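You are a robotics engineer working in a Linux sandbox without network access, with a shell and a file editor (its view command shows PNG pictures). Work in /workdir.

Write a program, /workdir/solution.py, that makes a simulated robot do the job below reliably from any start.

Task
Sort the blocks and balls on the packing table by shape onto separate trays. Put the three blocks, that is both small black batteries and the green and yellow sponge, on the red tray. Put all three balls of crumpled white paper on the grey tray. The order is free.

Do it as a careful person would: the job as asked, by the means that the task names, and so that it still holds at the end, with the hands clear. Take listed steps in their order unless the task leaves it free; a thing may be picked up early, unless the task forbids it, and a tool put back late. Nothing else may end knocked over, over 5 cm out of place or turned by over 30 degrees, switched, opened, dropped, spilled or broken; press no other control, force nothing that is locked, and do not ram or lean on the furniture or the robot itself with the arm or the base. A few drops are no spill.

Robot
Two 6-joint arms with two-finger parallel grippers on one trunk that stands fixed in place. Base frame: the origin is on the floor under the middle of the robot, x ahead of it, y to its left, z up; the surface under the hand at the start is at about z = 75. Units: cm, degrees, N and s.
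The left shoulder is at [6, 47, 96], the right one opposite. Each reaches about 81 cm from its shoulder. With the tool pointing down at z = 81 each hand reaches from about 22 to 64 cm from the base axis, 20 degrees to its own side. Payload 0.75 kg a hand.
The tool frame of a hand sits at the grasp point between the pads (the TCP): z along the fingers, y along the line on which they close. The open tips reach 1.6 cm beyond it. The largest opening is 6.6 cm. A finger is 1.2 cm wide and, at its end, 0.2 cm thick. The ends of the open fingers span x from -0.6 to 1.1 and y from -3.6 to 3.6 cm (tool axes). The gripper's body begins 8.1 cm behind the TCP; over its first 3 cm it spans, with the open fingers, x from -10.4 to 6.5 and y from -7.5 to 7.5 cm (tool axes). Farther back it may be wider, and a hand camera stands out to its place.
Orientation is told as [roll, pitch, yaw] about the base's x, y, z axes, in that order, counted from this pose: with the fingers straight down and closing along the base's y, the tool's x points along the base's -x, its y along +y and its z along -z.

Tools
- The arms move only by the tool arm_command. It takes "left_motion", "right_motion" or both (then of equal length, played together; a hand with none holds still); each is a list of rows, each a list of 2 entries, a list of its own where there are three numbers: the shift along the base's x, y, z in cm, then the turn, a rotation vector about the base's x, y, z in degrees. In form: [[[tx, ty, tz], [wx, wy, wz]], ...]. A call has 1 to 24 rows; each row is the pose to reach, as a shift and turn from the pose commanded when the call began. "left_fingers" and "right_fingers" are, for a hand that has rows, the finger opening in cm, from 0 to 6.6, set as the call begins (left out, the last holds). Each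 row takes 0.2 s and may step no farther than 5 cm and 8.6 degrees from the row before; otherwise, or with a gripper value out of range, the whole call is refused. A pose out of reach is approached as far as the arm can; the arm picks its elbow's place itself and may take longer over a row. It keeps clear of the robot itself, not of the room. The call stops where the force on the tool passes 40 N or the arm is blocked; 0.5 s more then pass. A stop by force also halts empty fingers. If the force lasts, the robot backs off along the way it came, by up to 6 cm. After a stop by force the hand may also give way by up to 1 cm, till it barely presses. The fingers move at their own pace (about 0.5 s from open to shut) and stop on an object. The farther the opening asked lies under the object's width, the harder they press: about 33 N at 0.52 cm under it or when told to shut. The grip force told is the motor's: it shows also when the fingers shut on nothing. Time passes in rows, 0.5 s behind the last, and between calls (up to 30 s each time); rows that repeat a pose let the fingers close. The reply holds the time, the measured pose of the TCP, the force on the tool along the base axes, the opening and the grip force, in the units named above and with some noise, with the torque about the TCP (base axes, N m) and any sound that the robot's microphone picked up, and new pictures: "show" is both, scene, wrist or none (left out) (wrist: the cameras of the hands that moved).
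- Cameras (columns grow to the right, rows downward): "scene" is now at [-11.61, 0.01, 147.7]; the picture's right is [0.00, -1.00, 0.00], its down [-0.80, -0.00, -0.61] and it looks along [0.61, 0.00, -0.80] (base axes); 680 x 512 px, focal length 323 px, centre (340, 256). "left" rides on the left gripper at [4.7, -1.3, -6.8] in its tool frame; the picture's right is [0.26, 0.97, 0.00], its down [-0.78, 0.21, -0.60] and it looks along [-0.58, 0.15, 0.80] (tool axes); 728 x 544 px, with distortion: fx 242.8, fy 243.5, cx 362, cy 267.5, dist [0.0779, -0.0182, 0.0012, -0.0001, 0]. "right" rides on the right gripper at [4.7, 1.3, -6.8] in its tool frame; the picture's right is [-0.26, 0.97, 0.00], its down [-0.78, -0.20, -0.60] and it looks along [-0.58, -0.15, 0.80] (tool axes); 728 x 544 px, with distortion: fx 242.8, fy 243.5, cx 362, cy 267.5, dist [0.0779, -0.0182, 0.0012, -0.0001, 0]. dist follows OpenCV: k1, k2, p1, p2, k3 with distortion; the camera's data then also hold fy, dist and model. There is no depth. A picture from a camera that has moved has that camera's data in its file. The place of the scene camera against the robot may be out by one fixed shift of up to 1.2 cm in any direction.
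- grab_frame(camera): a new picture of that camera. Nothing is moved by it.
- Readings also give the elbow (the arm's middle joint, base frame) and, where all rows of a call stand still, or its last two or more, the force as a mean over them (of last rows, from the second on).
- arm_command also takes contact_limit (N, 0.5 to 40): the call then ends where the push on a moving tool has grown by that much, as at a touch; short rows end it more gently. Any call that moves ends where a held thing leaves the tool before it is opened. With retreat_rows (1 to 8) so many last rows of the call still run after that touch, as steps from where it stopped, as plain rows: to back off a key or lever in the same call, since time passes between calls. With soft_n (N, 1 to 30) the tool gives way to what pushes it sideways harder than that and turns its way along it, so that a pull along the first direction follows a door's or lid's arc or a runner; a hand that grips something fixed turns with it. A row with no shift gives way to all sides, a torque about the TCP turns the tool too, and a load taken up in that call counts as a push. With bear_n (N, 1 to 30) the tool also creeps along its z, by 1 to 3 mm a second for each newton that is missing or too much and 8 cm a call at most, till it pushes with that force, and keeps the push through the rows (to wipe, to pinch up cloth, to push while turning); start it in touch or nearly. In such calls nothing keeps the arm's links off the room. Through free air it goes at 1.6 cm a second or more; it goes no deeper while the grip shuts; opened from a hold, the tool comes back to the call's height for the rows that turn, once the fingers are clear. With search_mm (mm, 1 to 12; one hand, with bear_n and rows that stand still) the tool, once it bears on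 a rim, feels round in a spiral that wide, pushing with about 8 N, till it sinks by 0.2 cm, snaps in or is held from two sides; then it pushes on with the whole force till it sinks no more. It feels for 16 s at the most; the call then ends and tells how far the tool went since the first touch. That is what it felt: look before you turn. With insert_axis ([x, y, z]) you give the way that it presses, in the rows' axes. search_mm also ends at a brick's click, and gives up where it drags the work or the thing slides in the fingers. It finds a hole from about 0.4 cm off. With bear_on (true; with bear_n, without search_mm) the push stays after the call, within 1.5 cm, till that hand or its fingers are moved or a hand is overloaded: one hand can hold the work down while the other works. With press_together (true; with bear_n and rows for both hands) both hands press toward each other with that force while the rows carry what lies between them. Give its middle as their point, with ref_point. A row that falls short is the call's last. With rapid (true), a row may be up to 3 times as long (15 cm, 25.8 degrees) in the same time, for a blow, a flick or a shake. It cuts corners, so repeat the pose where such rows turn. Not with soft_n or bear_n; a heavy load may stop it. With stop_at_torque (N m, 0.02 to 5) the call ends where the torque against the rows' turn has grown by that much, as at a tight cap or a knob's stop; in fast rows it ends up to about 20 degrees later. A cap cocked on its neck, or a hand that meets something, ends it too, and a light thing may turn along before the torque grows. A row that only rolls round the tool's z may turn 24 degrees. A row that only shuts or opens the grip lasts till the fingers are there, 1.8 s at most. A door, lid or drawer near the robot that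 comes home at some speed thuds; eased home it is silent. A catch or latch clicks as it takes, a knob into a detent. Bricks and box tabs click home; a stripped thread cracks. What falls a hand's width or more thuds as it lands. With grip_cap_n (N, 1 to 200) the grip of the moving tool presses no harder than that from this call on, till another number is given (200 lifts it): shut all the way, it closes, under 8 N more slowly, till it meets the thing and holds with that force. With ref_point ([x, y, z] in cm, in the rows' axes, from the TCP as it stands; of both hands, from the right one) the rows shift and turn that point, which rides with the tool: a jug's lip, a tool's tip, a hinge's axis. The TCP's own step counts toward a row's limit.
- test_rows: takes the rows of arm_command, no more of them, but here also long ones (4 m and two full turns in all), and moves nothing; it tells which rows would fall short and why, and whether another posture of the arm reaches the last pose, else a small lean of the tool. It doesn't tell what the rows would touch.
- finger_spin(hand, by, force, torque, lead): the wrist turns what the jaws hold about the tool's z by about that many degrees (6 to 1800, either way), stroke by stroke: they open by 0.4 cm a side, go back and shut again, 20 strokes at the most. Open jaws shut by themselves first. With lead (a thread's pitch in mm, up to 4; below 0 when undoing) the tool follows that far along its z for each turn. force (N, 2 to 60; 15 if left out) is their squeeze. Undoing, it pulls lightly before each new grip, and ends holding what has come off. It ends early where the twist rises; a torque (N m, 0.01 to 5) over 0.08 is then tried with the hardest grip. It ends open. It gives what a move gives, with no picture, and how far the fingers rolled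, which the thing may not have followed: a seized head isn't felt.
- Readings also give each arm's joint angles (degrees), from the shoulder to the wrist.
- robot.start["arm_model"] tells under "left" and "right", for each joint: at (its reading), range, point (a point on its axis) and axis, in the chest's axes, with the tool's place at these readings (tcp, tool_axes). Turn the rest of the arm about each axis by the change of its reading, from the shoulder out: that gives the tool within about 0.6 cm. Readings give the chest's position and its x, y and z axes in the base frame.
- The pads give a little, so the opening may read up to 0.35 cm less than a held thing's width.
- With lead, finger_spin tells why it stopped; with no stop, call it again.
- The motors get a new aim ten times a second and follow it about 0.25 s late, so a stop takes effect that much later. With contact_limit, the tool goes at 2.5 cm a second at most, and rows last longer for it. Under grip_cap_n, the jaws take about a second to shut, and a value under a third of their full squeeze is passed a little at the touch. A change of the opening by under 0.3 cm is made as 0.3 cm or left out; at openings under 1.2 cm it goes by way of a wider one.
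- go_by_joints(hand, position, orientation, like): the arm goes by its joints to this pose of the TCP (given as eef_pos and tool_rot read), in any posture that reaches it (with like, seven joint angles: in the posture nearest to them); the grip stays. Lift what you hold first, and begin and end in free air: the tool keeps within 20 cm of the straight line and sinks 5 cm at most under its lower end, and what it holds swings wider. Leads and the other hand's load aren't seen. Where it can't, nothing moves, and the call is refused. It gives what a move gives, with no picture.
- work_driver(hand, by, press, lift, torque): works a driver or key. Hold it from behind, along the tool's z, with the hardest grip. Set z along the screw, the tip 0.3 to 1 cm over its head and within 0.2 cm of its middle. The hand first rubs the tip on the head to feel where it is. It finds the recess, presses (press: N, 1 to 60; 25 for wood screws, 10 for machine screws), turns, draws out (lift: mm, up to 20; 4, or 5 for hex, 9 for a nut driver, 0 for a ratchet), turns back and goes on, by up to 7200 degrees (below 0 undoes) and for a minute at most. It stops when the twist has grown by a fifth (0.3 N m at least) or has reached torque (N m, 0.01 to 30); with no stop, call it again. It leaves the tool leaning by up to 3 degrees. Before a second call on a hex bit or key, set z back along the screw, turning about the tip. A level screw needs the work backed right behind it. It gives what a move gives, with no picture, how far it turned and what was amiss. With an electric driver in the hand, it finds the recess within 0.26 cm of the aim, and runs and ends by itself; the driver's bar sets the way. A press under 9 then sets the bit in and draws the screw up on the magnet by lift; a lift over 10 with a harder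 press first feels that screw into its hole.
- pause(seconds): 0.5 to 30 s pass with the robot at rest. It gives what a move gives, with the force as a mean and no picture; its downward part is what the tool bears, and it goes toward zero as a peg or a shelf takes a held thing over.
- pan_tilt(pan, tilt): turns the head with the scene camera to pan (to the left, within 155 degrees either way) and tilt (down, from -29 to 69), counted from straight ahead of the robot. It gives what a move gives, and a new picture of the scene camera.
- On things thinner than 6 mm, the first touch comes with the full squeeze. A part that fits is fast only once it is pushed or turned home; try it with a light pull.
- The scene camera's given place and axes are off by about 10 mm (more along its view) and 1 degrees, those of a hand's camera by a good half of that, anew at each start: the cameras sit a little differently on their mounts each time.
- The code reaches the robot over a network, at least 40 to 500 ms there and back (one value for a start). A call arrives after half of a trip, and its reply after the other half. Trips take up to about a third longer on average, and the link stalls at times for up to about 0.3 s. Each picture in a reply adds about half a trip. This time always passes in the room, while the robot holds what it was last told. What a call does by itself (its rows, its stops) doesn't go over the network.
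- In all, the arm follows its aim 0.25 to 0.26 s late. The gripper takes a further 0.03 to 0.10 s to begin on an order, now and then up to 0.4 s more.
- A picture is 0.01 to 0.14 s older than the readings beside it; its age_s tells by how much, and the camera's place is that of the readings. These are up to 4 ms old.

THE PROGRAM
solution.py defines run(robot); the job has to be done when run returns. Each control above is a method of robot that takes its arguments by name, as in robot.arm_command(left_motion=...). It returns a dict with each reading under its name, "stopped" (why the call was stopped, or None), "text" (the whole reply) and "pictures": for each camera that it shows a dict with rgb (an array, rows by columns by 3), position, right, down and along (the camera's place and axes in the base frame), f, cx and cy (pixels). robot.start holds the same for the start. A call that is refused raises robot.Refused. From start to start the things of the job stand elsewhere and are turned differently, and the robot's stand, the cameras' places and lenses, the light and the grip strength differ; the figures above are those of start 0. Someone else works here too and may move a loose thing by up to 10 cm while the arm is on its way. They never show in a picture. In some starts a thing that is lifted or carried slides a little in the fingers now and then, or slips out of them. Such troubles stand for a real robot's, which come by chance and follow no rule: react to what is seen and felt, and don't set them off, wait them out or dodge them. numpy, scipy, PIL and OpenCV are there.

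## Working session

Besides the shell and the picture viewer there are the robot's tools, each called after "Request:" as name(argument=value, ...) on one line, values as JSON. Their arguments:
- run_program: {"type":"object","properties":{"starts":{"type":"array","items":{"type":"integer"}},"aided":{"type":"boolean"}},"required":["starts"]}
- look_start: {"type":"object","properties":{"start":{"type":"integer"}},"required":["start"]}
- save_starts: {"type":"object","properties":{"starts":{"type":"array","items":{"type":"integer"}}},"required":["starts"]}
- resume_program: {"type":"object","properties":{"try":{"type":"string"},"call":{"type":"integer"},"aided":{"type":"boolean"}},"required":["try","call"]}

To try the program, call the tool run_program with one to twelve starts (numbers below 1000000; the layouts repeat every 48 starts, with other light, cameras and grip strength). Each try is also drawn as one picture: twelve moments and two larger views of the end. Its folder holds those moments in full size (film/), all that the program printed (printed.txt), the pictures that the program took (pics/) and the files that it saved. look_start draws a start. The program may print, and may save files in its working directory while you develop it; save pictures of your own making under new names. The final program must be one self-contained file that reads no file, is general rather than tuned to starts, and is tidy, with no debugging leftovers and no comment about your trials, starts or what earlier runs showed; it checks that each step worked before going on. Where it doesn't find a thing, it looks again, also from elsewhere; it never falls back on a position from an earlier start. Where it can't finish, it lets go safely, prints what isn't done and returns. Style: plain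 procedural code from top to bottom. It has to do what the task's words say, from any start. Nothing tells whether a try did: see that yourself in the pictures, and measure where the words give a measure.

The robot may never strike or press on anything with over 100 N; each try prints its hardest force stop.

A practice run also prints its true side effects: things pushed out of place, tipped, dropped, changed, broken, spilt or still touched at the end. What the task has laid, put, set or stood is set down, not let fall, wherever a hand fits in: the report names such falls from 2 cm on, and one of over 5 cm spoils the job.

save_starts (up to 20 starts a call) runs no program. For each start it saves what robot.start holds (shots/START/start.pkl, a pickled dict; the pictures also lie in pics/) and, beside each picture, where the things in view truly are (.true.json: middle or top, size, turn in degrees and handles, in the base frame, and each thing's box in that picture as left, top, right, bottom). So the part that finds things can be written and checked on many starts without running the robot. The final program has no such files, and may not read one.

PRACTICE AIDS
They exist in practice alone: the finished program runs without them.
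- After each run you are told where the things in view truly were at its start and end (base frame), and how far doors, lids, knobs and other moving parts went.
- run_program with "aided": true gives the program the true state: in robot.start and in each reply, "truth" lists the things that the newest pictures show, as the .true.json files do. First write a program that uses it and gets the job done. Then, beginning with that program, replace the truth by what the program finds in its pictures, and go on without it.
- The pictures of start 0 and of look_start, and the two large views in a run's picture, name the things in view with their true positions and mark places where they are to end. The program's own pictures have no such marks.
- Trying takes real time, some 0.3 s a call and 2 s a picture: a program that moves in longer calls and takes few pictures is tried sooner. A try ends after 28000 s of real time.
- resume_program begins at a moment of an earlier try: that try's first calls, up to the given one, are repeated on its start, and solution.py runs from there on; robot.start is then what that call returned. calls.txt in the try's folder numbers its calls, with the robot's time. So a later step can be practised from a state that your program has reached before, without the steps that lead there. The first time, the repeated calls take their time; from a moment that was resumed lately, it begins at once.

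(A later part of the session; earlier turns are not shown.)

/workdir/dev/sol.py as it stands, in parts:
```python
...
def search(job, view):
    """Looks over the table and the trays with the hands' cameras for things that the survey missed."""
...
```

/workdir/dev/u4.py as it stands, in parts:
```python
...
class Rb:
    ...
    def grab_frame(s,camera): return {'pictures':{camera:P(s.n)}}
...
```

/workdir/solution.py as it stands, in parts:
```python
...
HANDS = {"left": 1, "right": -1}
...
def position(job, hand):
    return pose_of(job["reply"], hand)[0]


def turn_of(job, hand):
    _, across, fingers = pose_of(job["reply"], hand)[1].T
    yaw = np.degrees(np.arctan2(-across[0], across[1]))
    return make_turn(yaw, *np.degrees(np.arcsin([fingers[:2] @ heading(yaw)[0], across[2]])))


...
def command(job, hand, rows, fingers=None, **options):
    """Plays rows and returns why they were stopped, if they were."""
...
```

```bash
cd /workdir && cat > /tmp/w1.py <<'E'
import re,glob,os
rows=[]
for f in sorted(glob.glob('runs/*/trace.txt')):
    run=f.split('/')[1]
    if int(run[:3])<17: continue
    L=open(f).read().split('\n'); kind=None; cur=None
    for i,l in enumerate(L):
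        m=re.match(r'PLAN ([a-z ]+)\[.*? (left|right) ',l)
        if m: kind,hand=m.group(1),m.group(2); cur=None
        m=re.search(r"-> (\[.*?\]) (\[.*?\]) F .* w ([\d.]+) ([\d.]+)(.*)",l)
        if m:
            if 'grip_cap_n' in l and "_fingers': 0.0" in l:
                cur={'run':run,'kind':kind,'hand':hand,'turn':m.group(2),'at':m.group(1),'w':[float(m.group(3))],'f':float(m.group(4)),'lost':''}; rows.append(cur)
            elif cur is not None:
                if '_fingers' in l: cur=None
                else:
                    cur['w'].append(float(m.group(3)))
                    if 'left the tool' in l: cur['lost']='LOST@%d'%len(cur['w'])
import pickle; pickle.dump(rows,open('/tmp/grips.pkl','wb'))
import numpy as np
for k in ('ball','long ball','battery','sponge'):
    R=[r for r in rows if r['kind']==k]
    w=np.array([r['w'][0] for r in R]); print(k,len(R),np.percentile(w,[0,2,5,10,25,50,75,90,100]).round(2),'lost',sum(bool(r['lost']) for r in R), 'force',np.percentile([r['f'] for r in R],[0,10,50,90,100]))
    for r in R:
        if r['lost'] or (k in('ball','long ball') and (min(r['w'])<4.3)): print('   ',r['run'],r['hand'],r['at'],r['turn'],r['w'][:8],r['f'],r['lost'])
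E
python3 /tmp/w1.py
```

```text
ball 137 [2.65 3.6  3.64 3.69 3.78 3.94 4.04 4.19 4.4 ] lost 0 force [ 0.1   6.6   7.2   8.54 10.1 ]
    018_start10 left [29.35, 38.33, 77.45] [-10.0, 0.0, 0.0] [3.77, 3.47, 3.47, 3.47, 3.47, 3.47, 3.47, 3.47] 10.1 
    018_start10 left [32.7, 12.28, 77.34] [-25.0, 4.0, 0.0] [3.94, 3.6, 3.6, 3.6, 3.6, 3.6, 3.6, 3.6] 7.6 
    018_start30 left [29.23, 37.36, 77.36] [3.0, -1.0, 0.0] [3.64, 3.49, 3.49, 3.49, 3.49, 3.49, 3.49, 3.46] 8.1 
    018_start30 left [31.87, 15.44, 77.34] [-23.0, 6.0, -0.0] [3.92, 3.6, 3.6, 3.6, 3.6, 3.6, 3.6, 3.6] 6.3 
    018_start39 left [37.91, -6.67, 77.56] [-43.0, 21.0, -0.0] [3.89, 3.7, 3.7, 3.7, 3.7, 3.7, 3.7, 3.7] 7.2 
    018_start39 left [42.7, 31.63, 77.47] [-1.0, 4.0, 0.0] [3.97, 3.62, 3.62, 3.62, 3.62, 3.62, 3.62, 3.62] 7.1 
    018_start4 left [43.02, 46.06, 77.3] [21.0, 4.0, 0.0] [4.3, 3.92, 3.88, 3.88, 3.88, 3.88, 3.88, 3.88] 6.1 
    018_start4 left [28.79, 3.87, 77.3] [-42.0, -0.0, -0.0] [4.03, 3.71, 3.67, 3.67, 3.67, 3.67, 3.67, 3.67] 6.8 
    019_start14 left [39.94, 30.59, 77.34] [1.0, -0.0, -0.0] [4.33, 3.99, 3.99, 3.99, 3.99, 3.99, 3.99, 3.99] 7.6 
    019_start14 left [28.27, -9.82, 77.51] [-85.0, 16.0, 0.0] [3.97, 3.57, 3.57, 3.57, 3.57, 3.57, 3.57, 3.57] 6.8 
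    019_start17 left [28.88, -2.65, 77.21] [-31.0, 6.0, 0.0] [4.05, 3.99, 3.99, 3.99, 3.99, 3.99, 3.99, 3.99] 8.1 
    019_start17 left [27.85, 21.06, 77.41] [-28.0, 6.0, 0.0] [4.26, 3.9, 3.9, 3.9, 3.9, 3.9, 3.9, 3.9] 6.7 
    019_start27 left [39.02, -1.66, 77.47] [-28.0, 10.0, -0.0] [3.92, 3.72, 3.72, 3.72, 3.72, 3.72, 3.72, 3.72] 8.0 
    019_start27 left [31.36, 31.52, 77.42] [-17.0, 2.0, 0.0] [3.68, 3.52, 3.52, 3.52, 3.52, 3.52, 3.52, 3.52] 8.3 
    019_start30 left [29.41, 37.48, 77.38] [1.0, -0.0, -0.0] [3.89, 3.56, 3.49, 3.49, 3.49, 3.49, 3.49, 3.49] 8.3 
    019_start30 left [32.03, 15.35, 77.48] [-32.0, 7.0, -0.0] [4.03, 3.78, 3.78, 3.78, 3.71, 3.74, 3.74, 3.71] 8.2 
    019_start4 left [43.2, 46.05, 77.34] [18.0, -0.0, 0.0] [4.13, 3.99, 3.95, 3.95, 3.95, 3.95, 3.95, 3.95] 6.8 
    019_start4 left [28.79, 3.88, 77.48] [-35.0, 4.0, -0.0] [4.06, 3.78, 3.78, 3.78, 3.78, 3.78, 3.78, 3.78] 6.8 
    019_start9 left [30.82, 33.09, 77.27] [-13.0, 2.0, 0.0] [3.85, 3.58, 3.58, 3.58, 3.58, 3.58, 3.58, 3.58] 7.3 
    019_start9 left [28.29, -1.88, 77.29] [-33.0, 0.0, 0.0] [4.09, 3.81, 3.81, 3.81, 3.81, 3.81, 3.81, 3.81] 7.1 
    028_start27 left [39.01, -1.49, 77.47] [-45.0, 10.0, -0.0] [4.04, 3.76, 3.76, 3.76, 3.76, 3.76, 3.76, 3.68] 7.4 
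    028_start27 left [31.11, 31.65, 77.33] [-15.0, 2.0, 0.0] [3.64, 3.52, 3.52, 3.52, 3.52, 3.52, 3.52, 3.52] 8.7 
    028_start28 left [27.39, -9.8, 77.44] [-107.0, 18.0, 0.0] [3.74, 3.35, 3.35, 3.35, 3.35, 3.35, 3.35, 3.35] 6.9 
    028_start28 left [30.08, 31.59, 77.46] [-19.0, 6.0, 0.0] [4.32, 3.95, 3.95, 3.95, 3.95, 3.95, 3.95, 3.95] 6.4 
    028_start30 left [29.33, 37.31, 77.38] [-11.0, -0.0, 0.0] [3.92, 3.6, 3.6, 3.6, 3.6, 3.6, 3.6, 3.6] 6.4 
    028_start30 left [32.06, 15.57, 77.35] [-15.0, 6.0, -0.0] [3.71, 3.6, 3.6, 3.6, 3.6, 3.6, 3.6, 3.6] 7.5 
    028_start33 left [27.18, 34.35, 77.4] [-15.0, 0.0, 0.0] [3.69, 3.52, 3.52, 3.52, 3.5, 3.5, 3.5, 3.5] 8.3 
    028_start33 left [33.65, -6.31, 77.67] [-27.0, 15.0, -1.0] [3.94, 3.72, 3.71, 3.71, 3.71, 3.71, 3.71, 3.71] 7.8 
    028_start35 left [38.35, 30.22, 77.48] [-4.0, 6.0, 0.0] [4.02, 3.94, 3.94, 3.94, 3.94, 3.94, 3.94, 3.94] 7.9 
    028_start35 left [31.43, -3.24, 77.33] [-35.0, 4.0, 0.0] [4.02, 3.78, 3.78, 3.78, 3.78, 3.78, 3.78, 3.78] 7.6 
    028_start4 left [28.68, 3.88, 77.34] [-42.0, 0.0, -0.0] [3.85, 3.71, 3.71, 3.71, 3.71, 3.71, 3.71, 3.71] 7.2 
    028_start4 left [43.18, 46.1, 77.33] [35.0, 4.0, 0.0] [3.95, 3.67, 3.67, 3.67, 3.67, 3.67, 3.67, 3.67] 6.6 
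    029_start15 left [35.55, 0.15, 77.4] [-28.0, 4.0, 0.0] [4.03, 3.71, 3.71, 3.71, 3.71, 3.71, 3.71, 3.71] 9.2 
    029_start15 left [41.33, 35.6, 77.55] [5.0, 2.0, 0.0] [4.0, 3.76, 3.71, 3.67, 3.67, 3.67, 3.67, 3.67] 7.2 
    029_start19 left [32.54, 3.57, 77.31] [-27.0, 0.0, 0.0] [3.66, 3.4, 3.37, 3.37, 3.37, 3.37, 3.37, 3.37] 7.8 
    029_start19 left [37.81, 19.01, 77.39] [-13.0, 2.0, -0.0] [3.7, 3.51, 3.51, 3.44, 3.44, 3.44, 3.44, 3.44] 8.1 
    029_start34 left [35.07, -4.75, 77.56] [-53.0, 11.0, -0.0] [4.2, 4.06, 4.06, 4.06, 4.06, 4.06, 4.06, 4.06] 7.4 
    029_start34 left [25.88, 22.84, 77.3] [-24.0, 2.0, 0.0] [4.2, 3.95, 3.95, 3.95, 3.95, 3.95, 3.95, 3.95] 8.5 
    029_start37 left [40.16, 23.52, 77.43] [-1.0, 6.0, 0.0] [3.8, 3.51, 3.51, 3.51, 3.51, 3.51, 3.51, 3.51] 7.6 
    029_start37 left [27.23, -0.8, 77.28] [-44.0, 6.0, 0.0] [4.0, 3.74, 3.74, 3.74, 3.74, 3.74, 3.74, 3.74] 7.4 
    029_start40 left [30.5, 5.88, 77.27] [-32.0, 0.0, -0.0] [3.78, 3.61, 3.61, 3.61, 3.61, 3.61, 3.61, 3.61] 7.9 
    029_start40 left [27.9, 30.65, 77.41] [-7.0, -0.0, -0.0] [3.96, 3.68, 3.68, 3.68, 3.68, 3.68, 3.68, 3.68] 6.9 
    029_start45 left [38.0, 27.62, 77.42] [-13.0, 0.0, -0.0] [4.01, 3.64, 3.64, 3.64, 3.64, 3.64, 3.64, 3.64] 7.1 
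    029_start45 left [28.68, 1.4, 77.42] [-25.0, -0.0, 0.0] [4.0, 3.87, 3.87, 3.87, 3.87, 3.87, 3.87, 3.87] 6.8 
    030_start106 left [28.98, 38.5, 77.39] [-7.0, -1.0, 0.0] [3.63, 3.56, 3.56, 3.59, 3.56, 3.56, 3.56, 3.56] 7.3 
    030_start106 left [32.69, 12.16, 77.47] [-17.0, 6.0, -0.0] [3.75, 3.66, 3.66, 3.66, 3.66, 3.66, 3.66, 3.66] 8.9 
    030_start108 left [28.68, 2.6, 77.19] [-25.0, -1.0, 0.0] [3.86, 3.56, 3.56, 3.56, 3.56, 3.56, 3.56, 3.56] 7.1 
    030_start108 left [27.65, 33.77, 77.35] [-15.0, -0.0, 0.0] [3.7, 3.5, 3.5, 3.5, 3.5, 3.5, 3.5, 3.5] 7.8 
    030_start121 left [36.01, 40.75, 77.37] [7.0, 0.0, -0.0] [3.79, 3.51, 3.51, 3.51, 3.51, 3.51, 3.51, 3.51] 7.2 
    030_start121 left [32.35, 3.66, 77.2] [178.0, 6.0, -0.0] [4.14, 3.84, 3.84, 3.82, 3.84, 3.84, 3.84, 3.82] 6.8 
    030_start134 left [41.96, 3.75, 77.62] [-46.0, 9.0, -0.0] [3.81, 3.75, 3.75, 3.75, 3.75, 3.75, 3.75, 3.75] 7.2 
    030_start134 left [35.43, 25.7, 77.57] [-1.0, 3.0, -1.0] [3.88, 3.66, 3.66, 3.66, 3.66, 3.66, 3.66, 3.66] 7.4 
    030_start135 left [37.89, -6.38, 77.52] [-60.0, 20.0, -0.0] [4.09, 3.81, 3.78, 3.78, 3.75, 3.75, 3.75, 3.75] 6.4 
    030_start135 left [42.6, 31.53, 77.41] [-7.0, 6.0, -0.0] [3.6, 3.5, 3.5, 3.5, 3.5, 3.5, 3.5, 3.5] 7.5 
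    030_start15 left [35.52, 0.07, 77.22] [-34.0, 2.0, 0.0] [3.89, 3.6, 3.57, 3.55, 3.55, 3.55, 3.55, 3.55] 7.7 
    030_start15 left [41.34, 35.95, 77.54] [6.0, 6.0, -0.0] [3.94, 3.71, 3.71, 3.71, 3.71, 3.71, 3.71, 3.71] 7.2 
    030_start96 left [28.93, 5.84, 77.11] [-36.0, -1.0, 0.0] [4.08, 3.74, 3.74, 3.74, 3.74, 3.74, 3.74, 3.74] 6.9 
    030_start96 left [30.79, 37.68, 77.45] [17.0, 6.0, 0.0] [4.11, 3.98, 3.98, 3.98, 3.98, 3.98, 3.98, 3.98] 7.7 
    030_start97 left [37.13, -8.8, 77.38] [-59.0, 22.0, 0.0] [4.16, 3.89, 3.84, 3.84, 3.84, 3.84, 3.84, 3.84] 6.1 
    030_start97 left [37.82, 33.71, 77.33] [18.0, 2.0, 0.0] [4.3, 3.93, 3.91, 3.5, 3.45, 3.45, 3.45, 3.45] 6.8 
    034_start149 left [38.1, -3.67, 77.49] [-41.0, 14.0, -0.0] [4.1, 3.8, 3.8, 3.72, 3.72, 3.72, 3.72, 3.72] 6.6 
    034_start149 left [40.34, 25.93, 77.27] [-16.0, 0.0, 0.0] [3.69, 3.5, 3.5, 3.5, 3.5, 3.5, 3.5, 3.5] 8.0 
    034_start150 left [34.48, 30.41, 77.4] [2.0, -0.0, 0.0] [4.03, 3.74, 3.74, 3.74, 3.74, 3.74, 3.74, 3.74] 7.3 
    034_start150 left [42.08, -8.31, 77.57] [-56.0, 28.0, 0.0] [3.96, 3.7, 3.7, 3.7, 3.7, 3.7, 3.7, 3.7] 7.0 
    034_start155 left [42.44, 26.74, 77.41] [-11.0, 0.0, 0.0] [3.6, 3.56, 3.56, 3.56, 3.56, 3.56, 3.56, 3.56] 7.4 
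    034_start155 left [34.26, -5.34, 77.63] [-54.0, 12.0, -0.0] [4.16, 3.8, 3.8, 3.8, 3.8, 3.8, 3.8, 3.8] 7.2 
    034_start160 left [32.03, 1.47, 77.16] [-23.0, -0.0, 0.0] [4.06, 3.84, 3.84, 3.68, 3.54, 3.54, 3.54, 3.54] 9.6 
    034_start160 left [30.53, 29.47, 77.45] [-7.0, 4.0, -0.0] [3.76, 3.62, 3.62, 3.62, 3.62, 3.62, 3.62, 3.62] 8.9 
    034_start166 left [37.61, 40.11, 77.46] [23.0, 4.0, 0.0] [4.06, 3.71, 3.68, 3.68, 3.68, 3.68, 3.68, 3.68] 7.5 
    034_start166 left [26.15, 0.41, 77.47] [-25.0, 0.0, -0.0] [4.18, 3.92, 3.92, 3.92, 3.92, 3.92, 3.92, 3.92] 7.0 
    034_start186 left [36.58, 29.44, 77.31] [1.0, 2.0, 0.0] [3.73, 3.63, 3.63, 3.63, 3.56, 3.56, 3.56, 3.56] 9.4 
    034_start186 left [26.69, -6.19, 77.12] [-36.0, 6.0, 0.0] [3.82, 3.54, 3.52, 3.54, 3.54, 3.54, 3.54, 3.54] 7.0 
    034_start188 left [41.81, -9.42, 77.45] [-71.0, 30.0, 0.0] [3.96, 3.67, 3.62, 3.62, 3.62, 3.62, 3.62, 3.62] 6.6 
    034_start188 left [34.49, 33.53, 77.37] [1.0, 2.0, 0.0] [3.94, 3.66, 3.61, 3.61, 3.61, 3.6, 3.6, 3.61] 6.8 
    034_start190 left [39.84, -1.53, 77.55] [-44.0, 10.0, -0.0] [4.03, 3.82, 3.77, 3.77, 3.7, 3.68, 3.68, 3.68] 6.6 
    034_start190 left [34.62, 23.07, 77.49] [-24.0, 2.0, 0.0] [3.86, 3.54, 3.54, 3.54, 3.54, 3.54, 3.54, 3.54] 7.1 
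    035_start200 left [27.92, 41.72, 77.37] [17.0, -0.0, 0.0] [3.77, 3.66, 3.66, 3.61, 3.61, 3.61, 3.61, 3.61] 9.0 
    035_start200 left [25.24, 6.26, 77.35] [-24.0, 0.0, -0.0] [4.26, 3.91, 3.91, 3.91, 3.86, 3.86, 3.86, 3.86] 7.5 
    035_start205 left [33.53, 3.04, 77.13] [-33.0, -0.0, 0.0] [3.63, 3.51, 3.51, 3.51, 3.48, 3.48, 3.48, 3.48] 9.4 
    035_start205 left [37.77, 35.35, 77.35] [2.0, 4.0, 0.0] [3.77, 3.55, 3.55, 3.55, 3.55, 3.55, 3.55, 3.55] 8.6 
    035_start210 left [25.81, 39.99, 77.47] [2.0, -0.0, -0.0] [3.89, 3.56, 3.56, 3.56, 3.56, 3.56, 3.56, 3.56] 6.8 
    035_start212 left [32.75, -0.25, 77.22] [-38.0, -0.0, 0.0] [3.82, 3.6, 3.6, 3.58, 3.58, 3.58, 3.58, 3.58] 9.4 
    035_start212 left [31.12, 39.93, 77.24] [11.0, 2.0, -0.0] [3.7, 3.43, 3.43, 3.43, 3.43, 3.43, 3.43, 3.43] 7.2 
    035_start213 left [37.86, 39.54, 77.39] [12.0, 6.0, 0.0] [3.92, 3.61, 3.58, 3.58, 3.58, 3.58, 3.58, 3.58] 6.8 
    035_start213 left [29.94, 6.34, 77.54] [-26.0, 1.0, -0.0] [4.28, 3.93, 3.89, 3.89, 3.89, 3.89, 3.89, 3.89] 7.0 
    035_start215 left [32.46, 18.99, 77.45] [-29.0, 0.0, -0.0] [3.96, 3.72, 3.72, 3.72, 3.72, 3.72, 3.72, 3.72] 6.9 
    035_start215 left [34.02, -4.8, 77.5] [-44.0, 10.0, -0.0] [4.12, 3.76, 3.76, 3.74, 3.7, 3.7, 3.7, 3.7] 7.4 
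    035_start216 left [37.64, -1.69, 77.79] [-57.0, 8.0, 0.0] [4.09, 3.82, 3.82, 3.82, 3.82, 3.82, 3.82, 3.82] 6.5 
    035_start216 left [36.92, 34.08, 77.33] [-0.0, 2.0, 0.0] [3.8, 3.44, 3.44, 3.44, 3.44, 3.44, 3.44, 3.44] 6.5 
    035_start218 left [34.64, 43.43, 77.36] [12.0, 4.0, 0.0] [3.92, 3.6, 3.6, 3.31, 3.31, 3.31, 3.31, 3.31] 7.6 
    035_start218 left [24.58, 3.81, 77.33] [-23.0, 0.0, -0.0] [3.77, 3.6, 3.6, 3.6, 3.6, 3.6, 3.6, 3.6] 8.0 
    035_start221 left [32.83, -4.83, 77.39] [-36.0, 8.0, -0.0] [4.2, 3.86, 3.84, 3.84, 3.84, 3.84, 3.84, 3.84] 6.8 
    035_start221 left [26.29, 24.0, 77.37] [-27.0, -0.0, 0.0] [4.18, 4.06, 4.06, 4.06, 4.06, 4.06, 4.06, 4.06] 8.2 
    035_start223 left [36.86, 30.73, 77.48] [-27.0, 4.0, -0.0] [3.96, 3.7, 3.66, 3.66, 3.66, 3.66, 3.66, 3.66] 6.8 
    035_start223 left [31.5, 0.02, 77.26] [-45.0, -0.0, 0.0] [4.03, 3.76, 3.76, 3.7, 3.7, 3.7, 3.7, 3.7] 7.2 
    037_start224 left [28.78, -5.42, 77.47] [-40.0, 6.0, -0.0] [4.25, 3.94, 3.9, 3.9, 3.9, 3.9, 3.9, 3.9] 7.3 
    037_start224 left [26.66, 33.04, 77.35] [-3.0, 0.0, -0.0] [3.98, 3.63, 3.63, 3.63, 3.63, 3.63, 3.63, 3.63] 6.8 
    038_start242 left [24.56, -3.99, 77.55] [-18.0, 0.0, -1.0] [3.89, 3.56, 3.56, 3.56, 3.56, 3.56, 3.56, 3.56] 7.0 
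    038_start242 left [36.8, 28.71, 77.42] [-9.0, 4.0, 0.0] [3.78, 3.49, 3.49, 3.49, 3.49, 3.49, 3.49, 3.49] 7.0 
    038_start250 left [32.76, 12.29, 77.36] [-24.0, -0.0, -0.0] [4.03, 3.74, 3.74, 3.71, 3.71, 3.71, 3.71, 3.71] 7.8 
    038_start250 left [28.96, 38.41, 77.32] [-19.0, 4.0, -0.0] [3.71, 3.46, 3.46, 3.46, 3.46, 3.46, 3.46, 3.46] 7.2 
    038_start265 left [35.93, 40.73, 77.38] [14.0, 4.0, 0.0] [3.88, 3.58, 3.58, 3.58, 3.58, 3.58, 3.58, 3.58] 8.4 
    038_start265 left [32.26, 3.77, 77.26] [-31.0, 2.0, -0.0] [3.65, 3.17, 3.15, 3.15, 3.15, 3.15, 3.15, 3.15] 8.3 
    038_start272 left [28.77, -5.23, 77.52] [-54.0, 6.0, 0.0] [4.18, 3.86, 3.86, 3.83, 3.86, 3.83, 3.83, 3.83] 7.0 
    038_start272 left [26.76, 33.02, 77.37] [-4.0, 0.0, 0.0] [3.97, 3.62, 3.62, 3.62, 3.62, 3.62, 3.62, 3.62] 7.2 
    038_start276 left [36.52, 33.55, 77.46] [-1.0, 7.0, -0.0] [3.92, 3.66, 3.66, 3.63, 3.63, 3.63, 3.66, 3.63] 6.3 
    038_start276 left [31.23, -1.2, 77.38] [-38.0, 2.0, -0.0] [3.37, 3.18, 3.15, 3.15, 3.15, 3.15, 3.15, 3.15] 7.7 
    038_start281 left [27.47, -10.33, 77.76] [-37.0, 10.0, -10.0] [4.33, 3.97, 3.91, 3.91, 3.89, 3.89, 3.89, 3.89] 6.6 
    038_start281 left [38.73, 30.04, 77.32] [-5.0, -0.0, -0.0] [4.39, 4.09, 4.05, 4.07, 4.05, 4.05, 4.05, 4.05] 6.8 
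    038_start283 left [31.36, -6.74, 77.53] [-58.0, 11.0, -0.0] [3.75, 3.56, 3.56, 3.56, 3.56, 3.56, 3.56, 3.56] 7.3 
    038_start283 left [39.29, 27.05, 77.38] [-10.0, 0.0, -0.0] [3.72, 3.5, 3.5, 3.47, 3.47, 3.47, 3.47, 3.47] 6.7 
    038_start287 left [35.13, 27.47, 77.43] [-8.0, 6.0, -0.0] [3.86, 3.6, 3.6, 3.6, 3.6, 3.6, 3.6, 3.6] 7.1 
    038_start287 left [42.58, 6.45, 77.3] [-24.0, 2.0, 0.0] [3.86, 3.57, 3.57, 3.57, 3.57, 3.57, 3.57, 3.57] 6.7 
    044_start242 left [36.94, 28.63, 77.41] [-6.0, 4.0, -0.0] [3.85, 3.49, 3.49, 3.49, 3.49, 3.49, 3.49, 3.49] 7.0 
    044_start242 left [24.55, -3.4, 77.05] [-22.0, -0.0, 1.0] [4.03, 3.78, 3.78, 3.78, 3.78, 3.78, 3.78, 3.78] 6.6 
    044_start265 left [32.37, 3.6, 77.74] [-21.0, 0.0, -0.0] [4.4, 4.12, 4.12, 4.12, 4.12, 4.12, 4.12, 4.12] 7.0 
    044_start265 left [35.82, 40.87, 77.3] [13.0, 4.0, -0.0] [3.7, 3.45, 3.45, 3.45, 3.45, 3.45, 3.45, 3.45] 8.0 
    044_start301 left [37.88, 35.22, 77.43] [-2.0, 2.0, -0.0] [3.82, 3.59, 3.59, 3.59, 3.59, 3.59, 3.59, 3.59] 7.5 
    044_start301 left [33.4, 2.87, 77.28] [-35.0, -1.0, 0.0] [3.82, 3.71, 3.71, 3.51, 3.51, 3.51, 3.51, 3.51] 6.9 
    044_start310 left [37.4, 40.23, 77.39] [11.0, 4.0, 0.0] [3.65, 3.57, 3.57, 3.57, 3.55, 3.57, 3.57, 3.55] 9.4 
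    044_start310 left [26.19, 0.61, 77.34] [-24.0, 2.0, 0.0] [4.03, 3.9, 3.9, 3.82, 3.82, 3.82, 3.82, 3.82] 8.5 
    044_start318 left [29.36, 37.28, 77.44] [-5.0, 0.0, -0.0] [3.6, 3.56, 3.56, 3.56, 3.56, 3.56, 3.56, 3.56] 7.6 
    044_start318 left [32.19, 15.32, 77.45] [-16.0, 6.0, -0.0] [3.96, 3.64, 3.64, 3.64, 3.64, 3.64, 3.64, 3.64] 7.2 
    044_start327 left [42.63, 31.63, 77.25] [-1.0, 4.0, -0.0] [3.89, 3.54, 3.54, 3.54, 3.51, 3.51, 3.51, 3.51] 8.1 
    044_start327 left [37.94, -6.17, 77.44] [-59.0, 19.0, -0.0] [3.97, 3.71, 3.71, 3.71, 3.71, 3.71, 3.71, 3.71] 6.0 
    044_start333 left [38.07, 27.69, 77.42] [-12.0, 6.0, -0.0] [3.94, 3.58, 3.58, 3.31, 3.26, 3.26, 3.26, 3.26] 6.2 
    044_start333 left [28.68, 1.85, 77.32] [-36.0, 2.0, 0.0] [4.16, 3.87, 3.85, 3.8, 3.8, 3.8, 3.8, 3.8] 7.4 
    044_start344 left [28.14, 41.74, 77.41] [10.0, -0.0, -0.0] [3.82, 3.31, 3.31, 3.31, 3.31, 3.31, 3.31, 3.31] 8.2 
    044_start344 left [25.26, 5.98, 77.49] [-14.0, 0.0, -0.0] [3.74, 3.61, 3.61, 3.61, 3.61, 3.61, 3.61, 3.61] 8.7 
    046_start1001 left [38.94, 29.97, 77.27] [7.0, 0.0, -0.0] [4.12, 3.98, 3.96, 3.96, 3.98, 3.96, 3.96, 3.96] 8.4 
    046_start1001 left [27.83, -10.05, 77.57] [-108.0, 18.0, 0.0] [2.65, 0.0] 0.1 
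    046_start1001 right [25.09, -14.79, 77.31] [0.0, -2.0, 0.0] [3.91, 3.63, 3.61, 3.61, 3.63, 3.61, 3.61, 3.61] 7.5 
    046_start1001 left [29.42, 5.38, 77.34] [-79.0, 4.0, -0.0] [3.84, 3.61, 3.61, 3.56, 3.56, 3.56, 3.56, 3.56] 6.8 
    046_start1003 left [39.2, 26.87, 77.39] [-11.0, -0.0, -0.0] [3.68, 3.47, 3.47, 3.47, 3.47, 3.47, 3.47, 3.47] 6.5 
    046_start1003 left [31.22, -6.49, 77.52] [-57.0, 10.0, 0.0] [3.98, 3.61, 3.59, 3.59, 3.59, 3.59, 3.59, 3.59] 8.1 
    046_start1004 left [34.61, 33.34, 77.53] [-4.0, 3.0, -0.0] [3.86, 3.71, 3.71, 3.71, 3.71, 3.71, 3.71, 3.71] 8.9 
    046_start1004 left [41.97, -8.74, 77.41] [-53.0, 30.0, 0.0] [3.97, 3.65, 3.65, 3.65, 3.65, 3.65, 3.65, 3.65] 7.2 
long ball 70 [0.   3.4  3.59 3.68 3.73 3.84 3.93 4.   4.09] lost 0 force [0.   6.4  7.65 9.   9.6 ]
    018_start10 left [35.34, 26.94, 77.69] [-96.0, 10.0, -0.0] [3.77, 3.64, 3.64, 3.64, 3.64, 3.64, 3.64, 3.64] 9.6 
    018_start30 left [29.02, 27.73, 77.42] [2.0, 10.0, -0.0] [3.74, 3.71, 3.71, 3.71, 3.71, 3.71, 3.71, 3.71] 9.1 
    018_start39 left [40.24, 18.72, 77.62] [-15.0, 26.0, 0.0] [4.02, 3.75, 3.75, 3.54, 3.46, 3.46, 3.46, 3.46] 7.7 
    018_start4 left [46.42, 25.03, 78.0] [87.0, 8.0, -20.0] [3.74, 3.53, 3.53, 3.53, 3.53, 3.53, 3.53, 3.53] 6.8 
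    019_start14 left [26.15, 9.3, 77.27] [-161.0, 14.0, -0.0] [3.82, 3.61, 3.61, 3.57, 3.57, 3.57, 3.57, 3.57] 7.0 
    019_start17 left [31.34, 9.67, 77.49] [-112.0, 30.0, 1.0] [3.93, 3.69, 3.69, 3.69, 3.69, 3.69, 3.69, 3.69] 6.2 
    019_start27 left [32.59, 13.74, 77.34] [-95.0, 20.0, 0.0] [3.92, 3.68, 3.68, 3.68, 3.68, 3.68, 3.68, 3.68] 8.5 
    019_start30 left [28.81, 27.9, 77.76] [2.0, 10.0, -0.0] [3.71, 3.67, 3.67, 3.67, 3.67, 3.67, 3.67, 3.67] 7.7 
    019_start4 left [46.39, 25.07, 78.08] [87.0, 7.0, -20.0] [3.71, 3.5, 3.5, 3.5, 3.5, 3.5, 3.5, 3.5] 7.1 
    019_start9 left [38.37, 14.26, 77.47] [-44.0, 20.0, 0.0] [3.93, 3.7, 3.7, 3.7, 3.7, 3.7, 3.7, 3.7] 8.4 
    028_start27 left [32.86, 13.63, 77.46] [-94.0, 20.0, 0.0] [3.72, 3.68, 3.68, 3.68, 3.68, 3.68, 3.68, 3.68] 8.9 
    028_start28 left [23.22, 17.42, 77.58] [-68.0, -8.0, -10.0] [3.77, 3.69, 3.69, 3.69, 3.69, 3.69, 3.69, 3.69] 8.7 
    028_start30 left [28.82, 27.95, 77.4] [3.0, 10.0, 0.0] [3.71, 3.71, 3.71, 3.71, 3.71, 3.71, 3.71, 3.71] 7.9 
    028_start33 left [32.98, 13.94, 77.56] [-42.0, 9.0, -0.0] [3.83, 3.66, 3.66, 3.66, 3.66, 3.66, 3.66, 3.66] 8.4 
    028_start35 left [23.25, 16.34, 77.82] [-67.0, 2.0, -20.0] [3.86, 3.63, 3.63, 3.63, 3.63, 3.63, 3.63, 3.63] 7.3 
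    028_start4 left [46.36, 25.05, 78.05] [86.0, 7.0, -20.0] [3.6, 3.5, 3.5, 3.5, 3.5, 3.5, 3.5, 3.5] 8.0 
    029_start15 left [36.18, 22.06, 77.45] [-68.0, 22.0, 0.0] [3.71, 3.67, 3.67, 3.67, 3.67, 3.67, 3.67, 3.67] 9.0 
    029_start19 left [27.74, 23.17, 77.49] [13.0, 4.0, 0.0] [3.81, 3.7, 3.7, 3.7, 3.7, 3.7, 3.7, 3.7] 9.0 
    029_start34 left [29.58, 11.95, 77.39] [21.0, 24.0, -0.0] [3.71, 3.5, 3.5, 3.46, 3.46, 3.5, 3.5, 3.5] 8.1 
    029_start37 left [27.02, 17.86, 77.51] [-125.0, 8.0, -0.0] [3.92, 3.71, 3.71, 3.71, 3.71, 3.71, 3.71, 3.71] 8.1 
    029_start40 left [33.05, 18.9, 77.75] [-109.0, 8.0, -0.0] [3.8, 3.71, 3.71, 3.71, 3.71, 3.71, 3.71, 3.71] 9.2 
    029_start45 left [23.32, 17.87, 77.66] [150.0, 16.0, -10.0] [3.98, 3.74, 3.74, 3.74, 3.74, 3.74, 3.74, 3.74] 6.4 
    030_start106 left [35.08, 26.78, 77.28] [-95.0, 10.0, -0.0] [3.73, 3.59, 3.59, 3.59, 3.59, 3.59, 3.59, 3.59] 7.6 
    030_start108 left [33.45, 25.2, 77.2] [-111.0, -0.0, -1.0] [3.66, 3.4, 3.4, 3.4, 3.4, 3.4, 3.4, 3.4] 7.3 
    030_start121 left [45.71, 35.69, 77.37] [-87.0, 10.0, -0.0] [3.93, 3.7, 3.7, 3.68, 3.7, 3.7, 3.7, 3.7] 6.3 
    030_start134 left [44.7, 19.28, 77.54] [-89.0, 22.0, 0.0] [4.0, 3.72, 3.72, 3.72, 3.72, 3.72, 3.72, 3.72] 6.4 
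    030_start135 left [40.37, 19.04, 77.46] [-13.0, 22.0, -0.0] [4.06, 3.75, 3.72, 3.72, 3.72, 3.69, 3.69, 3.69] 6.8 
    030_start15 left [36.29, 22.25, 77.47] [-68.0, 18.0, 1.0] [3.79, 3.64, 3.64, 3.66, 3.64, 3.64, 3.66, 3.64] 8.2 
    030_start96 left [46.83, 38.54, 77.63] [-12.0, 12.0, -0.0] [3.8, 3.72, 3.72, 3.69, 3.69, 3.69, 3.69, 3.69] 7.2 
    030_start97 left [29.75, 11.77, 77.48] [-116.0, 20.0, 1.0] [3.56, 3.56, 3.56, 3.56, 3.56, 3.56, 3.56, 3.56] 8.3 
    034_start149 left [23.89, 20.91, 77.58] [-68.0, -2.0, -10.0] [3.95, 3.65, 3.65, 3.65, 3.65, 3.65, 3.65, 3.65] 8.0 
    034_start150 left [22.35, 17.99, 77.36] [-154.0, 14.0, 0.0] [4.0, 3.74, 3.74, 3.74, 3.74, 3.74, 3.74, 3.74] 7.1 
    034_start155 left [28.75, 25.76, 77.4] [-31.0, 10.0, 0.0] [3.93, 3.66, 3.66, 3.66, 3.66, 3.66, 3.66, 3.66] 6.4 
    034_start160 left [41.29, 8.88, 77.73] [-75.0, 17.0, 10.0] [3.78, 3.63, 3.62, 3.62, 3.63, 3.62, 3.62, 3.62] 9.3 
    034_start166 left [29.91, 14.93, 77.78] [-94.0, 12.0, 10.0] [3.89, 3.65, 3.65, 3.65, 3.65, 3.65, 3.65, 3.65] 8.0 
    034_start186 left [28.19, 23.4, 77.7] [-98.0, 20.0, 0.0] [3.8, 3.7, 3.7, 3.7, 3.7, 3.7, 3.7, 3.7] 8.2 
    034_start188 left [28.88, 21.77, 77.54] [-78.0, 18.0, -0.0] [3.82, 3.72, 3.72, 3.71, 3.71, 3.71, 3.71, 3.71] 8.4 
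    034_start190 left [38.17, 12.94, 77.56] [-1.0, 18.0, 0.0] [3.86, 3.61, 3.61, 3.61, 3.61, 3.61, 3.61, 3.61] 6.8 
    035_start200 left [33.64, 28.85, 77.33] [62.0, 2.0, 0.0] [3.59, 3.52, 3.52, 3.52, 3.52, 3.52, 3.52, 3.52] 7.8 
    035_start205 left [34.55, 21.98, 77.36] [-112.0, 8.0, -0.0] [3.85, 3.66, 3.66, 3.66, 3.66, 3.66, 3.66, 3.66] 7.2 
    035_start210 left [23.15, 30.74, 77.44] [16.0, -8.0, 0.0] [3.93, 3.7, 3.7, 3.7, 3.7, 3.7, 3.7, 3.7] 6.4 
    035_start210 left [20.65, 4.35, 77.71] [173.0, 20.0, -9.0] [3.3, 2.97, 2.9, 2.9, 2.81, 2.81, 2.81, 2.81] 6.7 
    035_start212 left [35.8, 17.27, 77.49] [-89.0, 4.0, 0.0] [3.72, 3.7, 3.7, 3.7, 3.7, 3.7, 3.7, 3.7] 8.8 
    035_start213 left [41.15, 15.11, 77.82] [88.0, 4.0, -11.0] [3.87, 3.63, 3.61, 3.61, 3.55, 3.55, 3.55, 3.55] 6.6 
    035_start215 left [40.62, 18.31, 77.6] [-100.0, 12.0, -10.0] [4.0, 3.68, 3.68, 3.68, 3.68, 3.68, 3.68, 3.68] 6.9 
    035_start216 left [39.81, 8.03, 77.49] [-100.0, 20.0, 0.0] [3.9, 3.6, 3.6, 3.55, 3.55, 3.55, 3.55, 3.55] 7.9 
    035_start218 left [23.93, 24.67, 77.64] [-81.0, 6.0, -10.0] [3.89, 3.68, 3.68, 3.68, 3.68, 3.68, 3.68, 3.68] 6.3 
    035_start221 left [35.01, 26.24, 77.8] [-10.0, 12.0, 0.0] [3.89, 3.65, 3.65, 3.65, 3.65, 3.65, 3.65, 3.65] 7.4 
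    035_start221 left [21.73, 24.15, 77.31] [177.0, 22.0, 0.0] [0.0] 0.0 
    035_start223 left [27.68, 14.91, 77.36] [-48.0, 6.0, -0.0] [3.73, 3.66, 3.66, 3.66, 3.66, 3.66, 3.66, 3.66] 7.8 
    037_start224 left [28.72, 23.45, 77.39] [10.0, 4.0, 0.0] [3.86, 3.74, 3.74, 3.74, 3.74, 3.74, 3.74, 3.74] 6.7 
    038_start242 left [30.69, 18.83, 77.54] [-100.0, 10.0, 0.0] [3.96, 3.74, 3.74, 3.74, 3.74, 3.74, 3.74, 3.74] 6.5 
    038_start250 left [35.01, 26.86, 77.26] [-95.0, 10.0, -0.0] [4.0, 3.71, 3.71, 3.67, 3.67, 3.67, 3.67, 3.67] 7.9 
    038_start265 left [45.28, 35.51, 77.55] [-83.0, -0.0, -0.0] [3.92, 3.7, 3.7, 3.7, 3.62, 3.62, 3.62, 3.62] 7.3 
    038_start272 left [28.98, 23.18, 77.48] [11.0, 8.0, -1.0] [3.74, 3.71, 3.71, 3.71, 3.71, 3.71, 3.71, 3.71] 9.0 
    038_start276 left [36.17, 9.04, 77.49] [-18.0, 21.0, -0.0] [3.96, 3.74, 3.74, 3.7, 3.7, 3.7, 3.7, 3.7] 6.9 
    038_start281 left [34.9, 14.25, 77.69] [-97.0, 20.0, 0.0] [4.09, 3.8, 3.78, 3.78, 3.78, 3.78, 3.78, 3.78] 6.7 
    038_start283 left [29.12, 15.51, 77.54] [-61.0, 17.0, 0.0] [3.72, 3.6, 3.56, 3.56, 3.56, 3.56, 3.56, 3.56] 7.2 
    038_start287 left [38.05, 16.53, 77.52] [-6.0, 20.0, -0.0] [3.77, 3.71, 3.71, 3.71, 3.69, 3.69, 3.69, 3.69] 9.1 
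    044_start242 left [30.62, 18.83, 77.52] [-100.0, 10.0, 0.0] [3.96, 3.71, 3.71, 3.71, 3.71, 3.71, 3.71, 3.71] 6.7 
    044_start265 left [45.61, 35.6, 77.26] [-85.0, 10.0, -0.0] [3.88, 3.62, 3.62, 3.62, 3.62, 3.62, 3.62, 3.62] 7.3 
    044_start301 left [34.42, 21.92, 77.38] [-113.0, 6.0, -0.0] [3.98, 3.71, 3.71, 3.71, 3.71, 3.71, 3.71, 3.71] 6.6 
    044_start310 left [30.14, 14.52, 77.95] [86.0, -0.0, -10.0] [3.97, 3.7, 3.7, 3.7, 3.7, 3.7, 3.7, 3.7] 6.9 
    044_start318 left [28.84, 27.89, 77.45] [4.0, 10.0, 0.0] [4.0, 3.68, 3.68, 3.68, 3.64, 3.64, 3.64, 3.64] 7.9 
    044_start327 left [40.22, 19.06, 77.79] [-15.0, 22.0, 0.0] [3.89, 3.71, 3.71, 3.71, 3.71, 3.71, 3.71, 3.71] 7.2 
    044_start333 left [23.55, 18.63, 77.62] [-35.0, -0.0, -10.0] [3.64, 3.6, 3.6, 3.6, 3.6, 3.6, 3.6, 3.6] 8.7 
    044_start344 left [33.57, 29.07, 77.54] [62.0, 4.0, 0.0] [3.68, 3.56, 3.56, 3.56, 3.56, 3.56, 3.56, 3.56] 8.5 
    046_start1001 left [35.08, 14.13, 77.53] [-93.0, 14.0, 0.0] [3.7, 3.7, 3.7, 3.7, 3.7, 3.7, 3.7, 3.7] 8.0 
    046_start1003 left [29.06, 15.54, 77.56] [-61.0, 13.0, 0.0] [3.91, 3.73, 3.68, 3.68, 3.68, 3.68, 3.68, 3.68] 7.2 
    046_start1004 left [28.84, 21.78, 77.61] [-78.0, 18.0, 0.0] [3.76, 3.71, 3.7, 3.71, 3.71, 3.71, 3.71, 3.71] 7.8 
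battery 174 [0.   3.94 3.94 3.94 3.95 3.96 4.03 4.18 4.56] lost 4 force [15.7  17.33 18.65 19.8  22.6 ]
    028_start28 right [38.6, -17.81, 77.49] [-2.0, 12.0, 0.0] [3.95, 0.0] 18.9 LOST@2
    029_start15 right [30.62, 11.62, 77.57] [90.0, 24.0, 0.0] [3.94, 0.0] 20.6 LOST@2
    044_start333 right [28.96, -3.09, 77.35] [61.0, 4.0, -0.0] [3.94, 0.0] 19.5 LOST@2
    047_start402 right [28.41, -20.13, 77.31] [45.0, -2.0, 0.0] [4.05, 4.05, 4.05, 0.0] 18.2 LOST@4
sponge 227 [0.   2.65 3.52 3.77 4.12 4.39 4.58 4.65 4.92] lost 0 force [ 0.   4.5  5.   5.8 24.7]
```

```bash
cd /workdir && ls runs/056_start1049/pics runs/058_start1049/pics; python3 - <<'E'
import cv2,glob,numpy as np
fs=['runs/055_start1049/pics/219_left.png','runs/055_start1049/pics/221_left.png']+[sorted(glob.glob(f'runs/{r}_start1049/pics/*_left.png'))[-1] for r in ('056','057','058','059')]
print(fs)
im=[cv2.imread(f)[100:500,130:600] for f in fs]
cv2.imwrite('/tmp/a.png',np.vstack([np.hstack(im[:3]),np.hstack(im[3:])]))
E
grep -n "" runs/046_start1001/trace.txt | grep -n -A32 "PLAN ball.*-1[0-9]\.[0-9]*\]y" | cut -c1-220 | head -60
```

```text
runs/056_start1049/pics:
267_scene.json
267_scene.png
268_left.json
268_left.png

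runs/058_start1049/pics:
271_scene.json
271_scene.png
272_left.json
272_left.png
['runs/055_start1049/pics/219_left.png', 'runs/055_start1049/pics/221_left.png', 'runs/056_start1049/pics/268_left.png', 'runs/057_start1049/pics/271_left.png', 'runs/058_start1049/pics/272_left.png', 'runs/059_start1049/pics/273_left.png']
318:318:PLAN ball[23.63, -12.38]y-31 s4.0 v0.89 c16/4 right via=('right', 0) o0 cost 0.4 grip [-1.0, -4.0, 0.0] put [29.5, 3.0] [120.0, 0.0, 0.0]
319-319:  #239 r 11 [-8.4, 39.8, -11.8] {'right_fingers': 6.6} -> [24.38, -13.13, 92.03] [-1.0, -3.0, -1.0] F [-6.0, -10.0, 0.0] w 6.58 0.1  
320-320:  #240 r 3 [0.1, 0.7, -3.6] {'right_fingers': 6.6} -> [24.51, -11.87, 88.81] [-1.0, -3.0, 0.0] F [0.0, 4.0, 6.0] w 6.58 0.1  
321-321:  #241 r 1 [-0.1, -0.6, -0.3]  -> [24.37, -12.4, 88.35] [-1.0, -4.0, -0.0] F [0.0, 4.0, 5.0] w 6.58 0.1  
322-322:  #242 grab_frame {'camera': 'right'}
323-323:SIGHT ball[24.91, -14.41]y-30 s4.0 v0.99 c15/4
324-324:  #243 r 5 [0.7, -2.0, -5.9] {'right_fingers': 6.6} -> [25.05, -14.43, 82.7] [-0.0, -2.0, 0.0] F [2.0, 1.0, 5.0] w 6.58 0.1  
325-325:  #244 grab_frame {'camera': 'right'}
326-326:SIGHT ball[25.15, -14.67]y17 s4.0 v0.99 c17/4
327-327:HOME_IN ([25.15, -14.77], [-0.0, -2.0, 0.0])
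328-328:  #245 r 1 [0.3, -0.4, -0.3]  -> [25.23, -14.81, 82.38] [-0.0, -2.0, 0.0] F [1.0, 2.0, 6.0] w 6.58 0.0  
329-329:  #246 r 3 [0.1, 0.0, -1.0]  -> [25.39, -14.87, 81.3] [0.0, -2.0, -0.0] F [3.0, 3.0, 6.0] w 6.58 0.1  
330-330:  #247 r 3 [-0.1, 0.1, -1.0]  -> [25.41, -14.86, 80.35] [0.0, -2.0, -0.0] F [2.0, 1.0, 5.0] w 6.58 0.0  
331-331:  #248 r 3 [-0.2, 0.1, -1.0]  -> [25.27, -14.75, 79.38] [-0.0, -2.0, -0.0] F [2.0, 2.0, 6.0] w 6.58 0.0  
332-332:  #249 r 3 [-0.1, -0.0, -1.0]  -> [25.21, -14.81, 78.33] [-0.0, -2.0, -0.0] F [2.0, 2.0, 6.0] w 6.58 0.0  
333-333:  #250 r 2 [-0.0, 0.0, -0.8]  -> [25.19, -14.8, 77.53] [-0.0, -2.0, -0.0] F [0.0, -1.0, 6.0] w 6.58 0.2  
334-334:SINK 0.03
335-335:  #251 r 6 [0.0, 0.0, 0.0] {'grip_cap_n': 10, 'right_fingers': 0.0} -> [25.09, -14.79, 77.31] [0.0, -2.0, 0.0] F [-2.0, -2.0, 4.0] w 3.91 7.5  
336-336:  #252 r 6 [0.0, 0.0, 8.7]  -> [24.84, -15.19, 84.69] [0.0, -3.0, -2.0] F [-0.0, -2.0, -9.0] w 3.63 8.1  
337-337:  #253 r 1 [0.0, 0.0, 1.3]  -> [24.79, -15.21, 85.91] [0.0, -3.0, -2.0] F [-1.0, -1.0, -9.0] w 3.61 8.1  
338-338:TAKE ([25.09, -14.79, 77.31], [0.0, -2.0, 0.0])
339-339:  #254 r 18 [4.7, 18.2, 0.1]  -> [29.88, 3.17, 86.88] [120.0, 1.0, 2.0] F [-11.0, -22.0, -2.0] w 3.61 8.1  
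340-340:  #255 r 1 [-0.4, -0.2, -1.6]  -> [29.37, 2.84, 84.04] [120.0, -1.0, 2.0] F [10.0, 19.0, -1.0] w 3.63 7.5  
341-341:CARRY True
342-342:  #256 r 3 [0.1, 0.2, -1.0]  -> [29.41, 3.03, 82.78] [120.0, -0.0, 0.0] F [11.0, 20.0, -1.0] w 3.61 7.9  
343-343:  #257 r 3 [0.1, -0.0, -1.0]  -> [29.48, 3.09, 82.08] [120.0, 0.0, -1.0] F [6.0, 15.0, -1.0] w 3.61 7.5  
344-344:  #258 r 3 [0.0, -0.1, -1.0]  -> [29.47, 3.09, 81.85] [120.0, 1.0, -0.0] F [5.0, 12.0, 2.0] w 3.61 7.5  
345-345:  #259 r 3 [0.0, -0.1, -1.0]  -> [29.55, 3.16, 81.73] [120.0, 1.0, -1.0] F [2.0, 5.0, 5.0] w 3.61 7.6  
346-346:  #260 r 3 [-0.1, -0.2, -1.0]  -> [29.57, 2.82, 80.31] [120.0, -0.0, 0.0] F [-10.0, -20.0, 2.0] w 3.61 8.1  
347-347:  #261 r 3 [-0.1, 0.2, -1.0]  -> [29.54, 2.97, 79.47] [120.0, -0.0, 0.0] F [-3.0, -7.0, 5.0] w 3.61 8.4  
348-348:  #262 r 3 [-0.0, 0.0, -1.0]  -> [29.56, 3.17, 78.75] [120.0, 0.0, -0.0] F [2.0, 3.0, 4.0] w 3.61 7.7  
349-349:  #263 r 3 [-0.1, -0.2, -1.0]  -> [29.41, 2.97, 77.73] [120.0, -0.0, -0.0] F [2.0, 4.0, 5.0] w 3.61 7.6  
350-350:SINK 0.13
```

View /tmp/a.png

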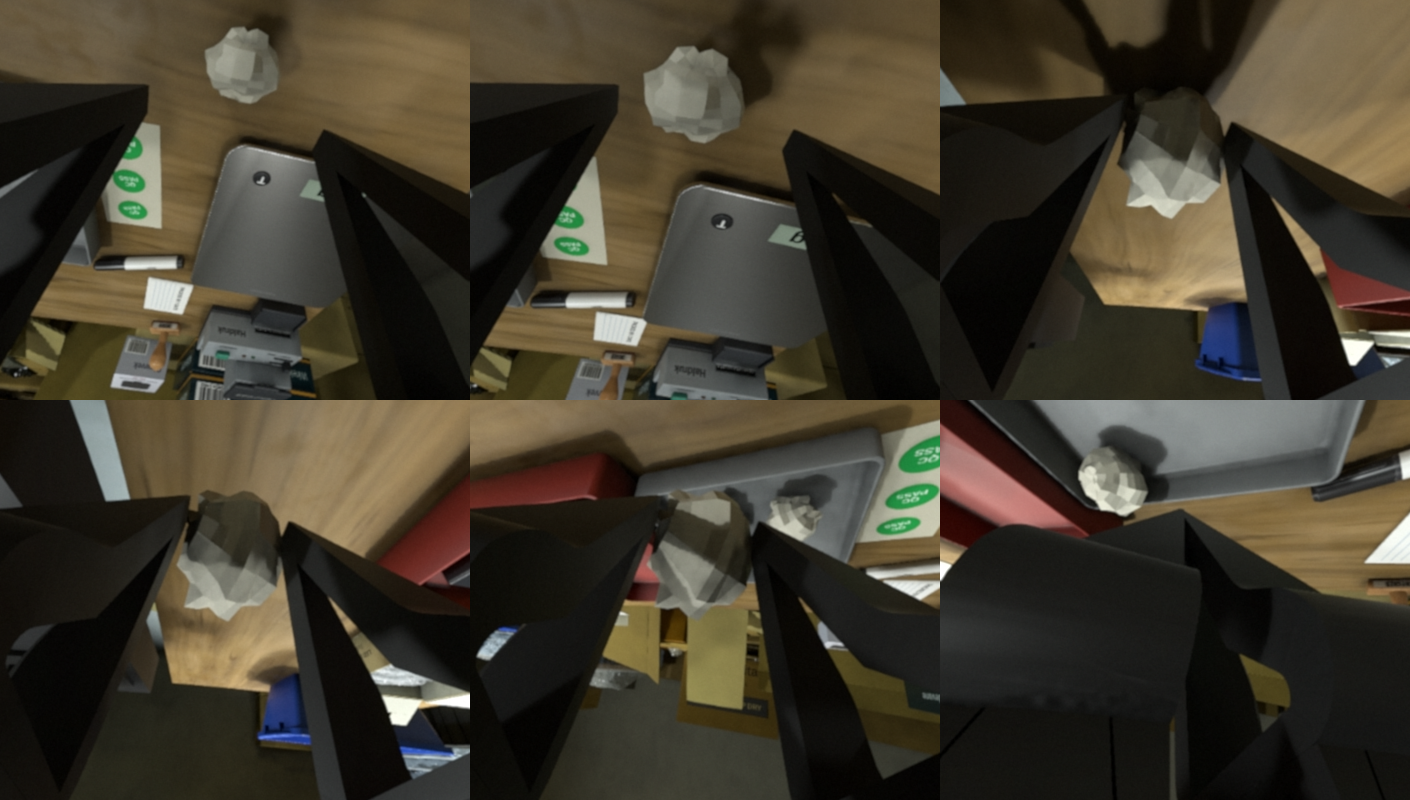

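```bash
cd /workdir && cat > dev/x13.py <<'E'


def run(robot):
    hand = "left"
    job = {"robot": robot, "reply": robot.start, "grips": dict.fromkeys(HANDS, False)}
    print(position(job, hand), turn_of(job, hand).round(0), robot.start["left_width"])
    robot.grab_frame(camera=hand)
    for i in range(9):
        command(job, hand, [[[0, 0, -0.3], [0, 0, 0]]])
        print(position(job, hand), job["reply"]["left_wrist_force"])
        if job["reply"]["left_wrist_force"][2] > 18:
            break
    robot.grab_frame(camera=hand)
E
cat old10/solution.py dev/x13.py > solution.py
python3 - <<'E'
import re,glob,numpy as np
out={}
for f in sorted(glob.glob('/workdir/runs/*/trace.txt')):
    if int(f.split('/')[-2][:3])<28: continue
    L=open(f).read().split('\n'); kind=None; st=0
    for l in L:
        m=re.match(r'PLAN ([a-z ]+)\[',l)
        if m: kind=m.group(1); st=0
        if l.startswith('HOME_IN ('): st=1
        if l.startswith('SINK') and st==1: out.setdefault(kind,[]).append(float(l.split()[1])); st=0
for k,v in out.items(): print(k,len(v),np.percentile(v,[0,10,50,75,90,95,100]).round(2))
E
```

```text
long ball 60 [-0.18 -0.1   0.03  0.11  0.22  0.24  0.28]
ball 117 [-0.46 -0.15 -0.01  0.06  0.13  0.22  0.36]
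battery 153 [-0.42 -0.11  0.03  0.14  0.25  0.27  0.58]
sponge 171 [-0.28 -0.08  0.03  0.11  0.21  0.26  0.29]
None 10 [-0.17 -0.15  0.01  0.14  0.23  0.26  0.29]
```

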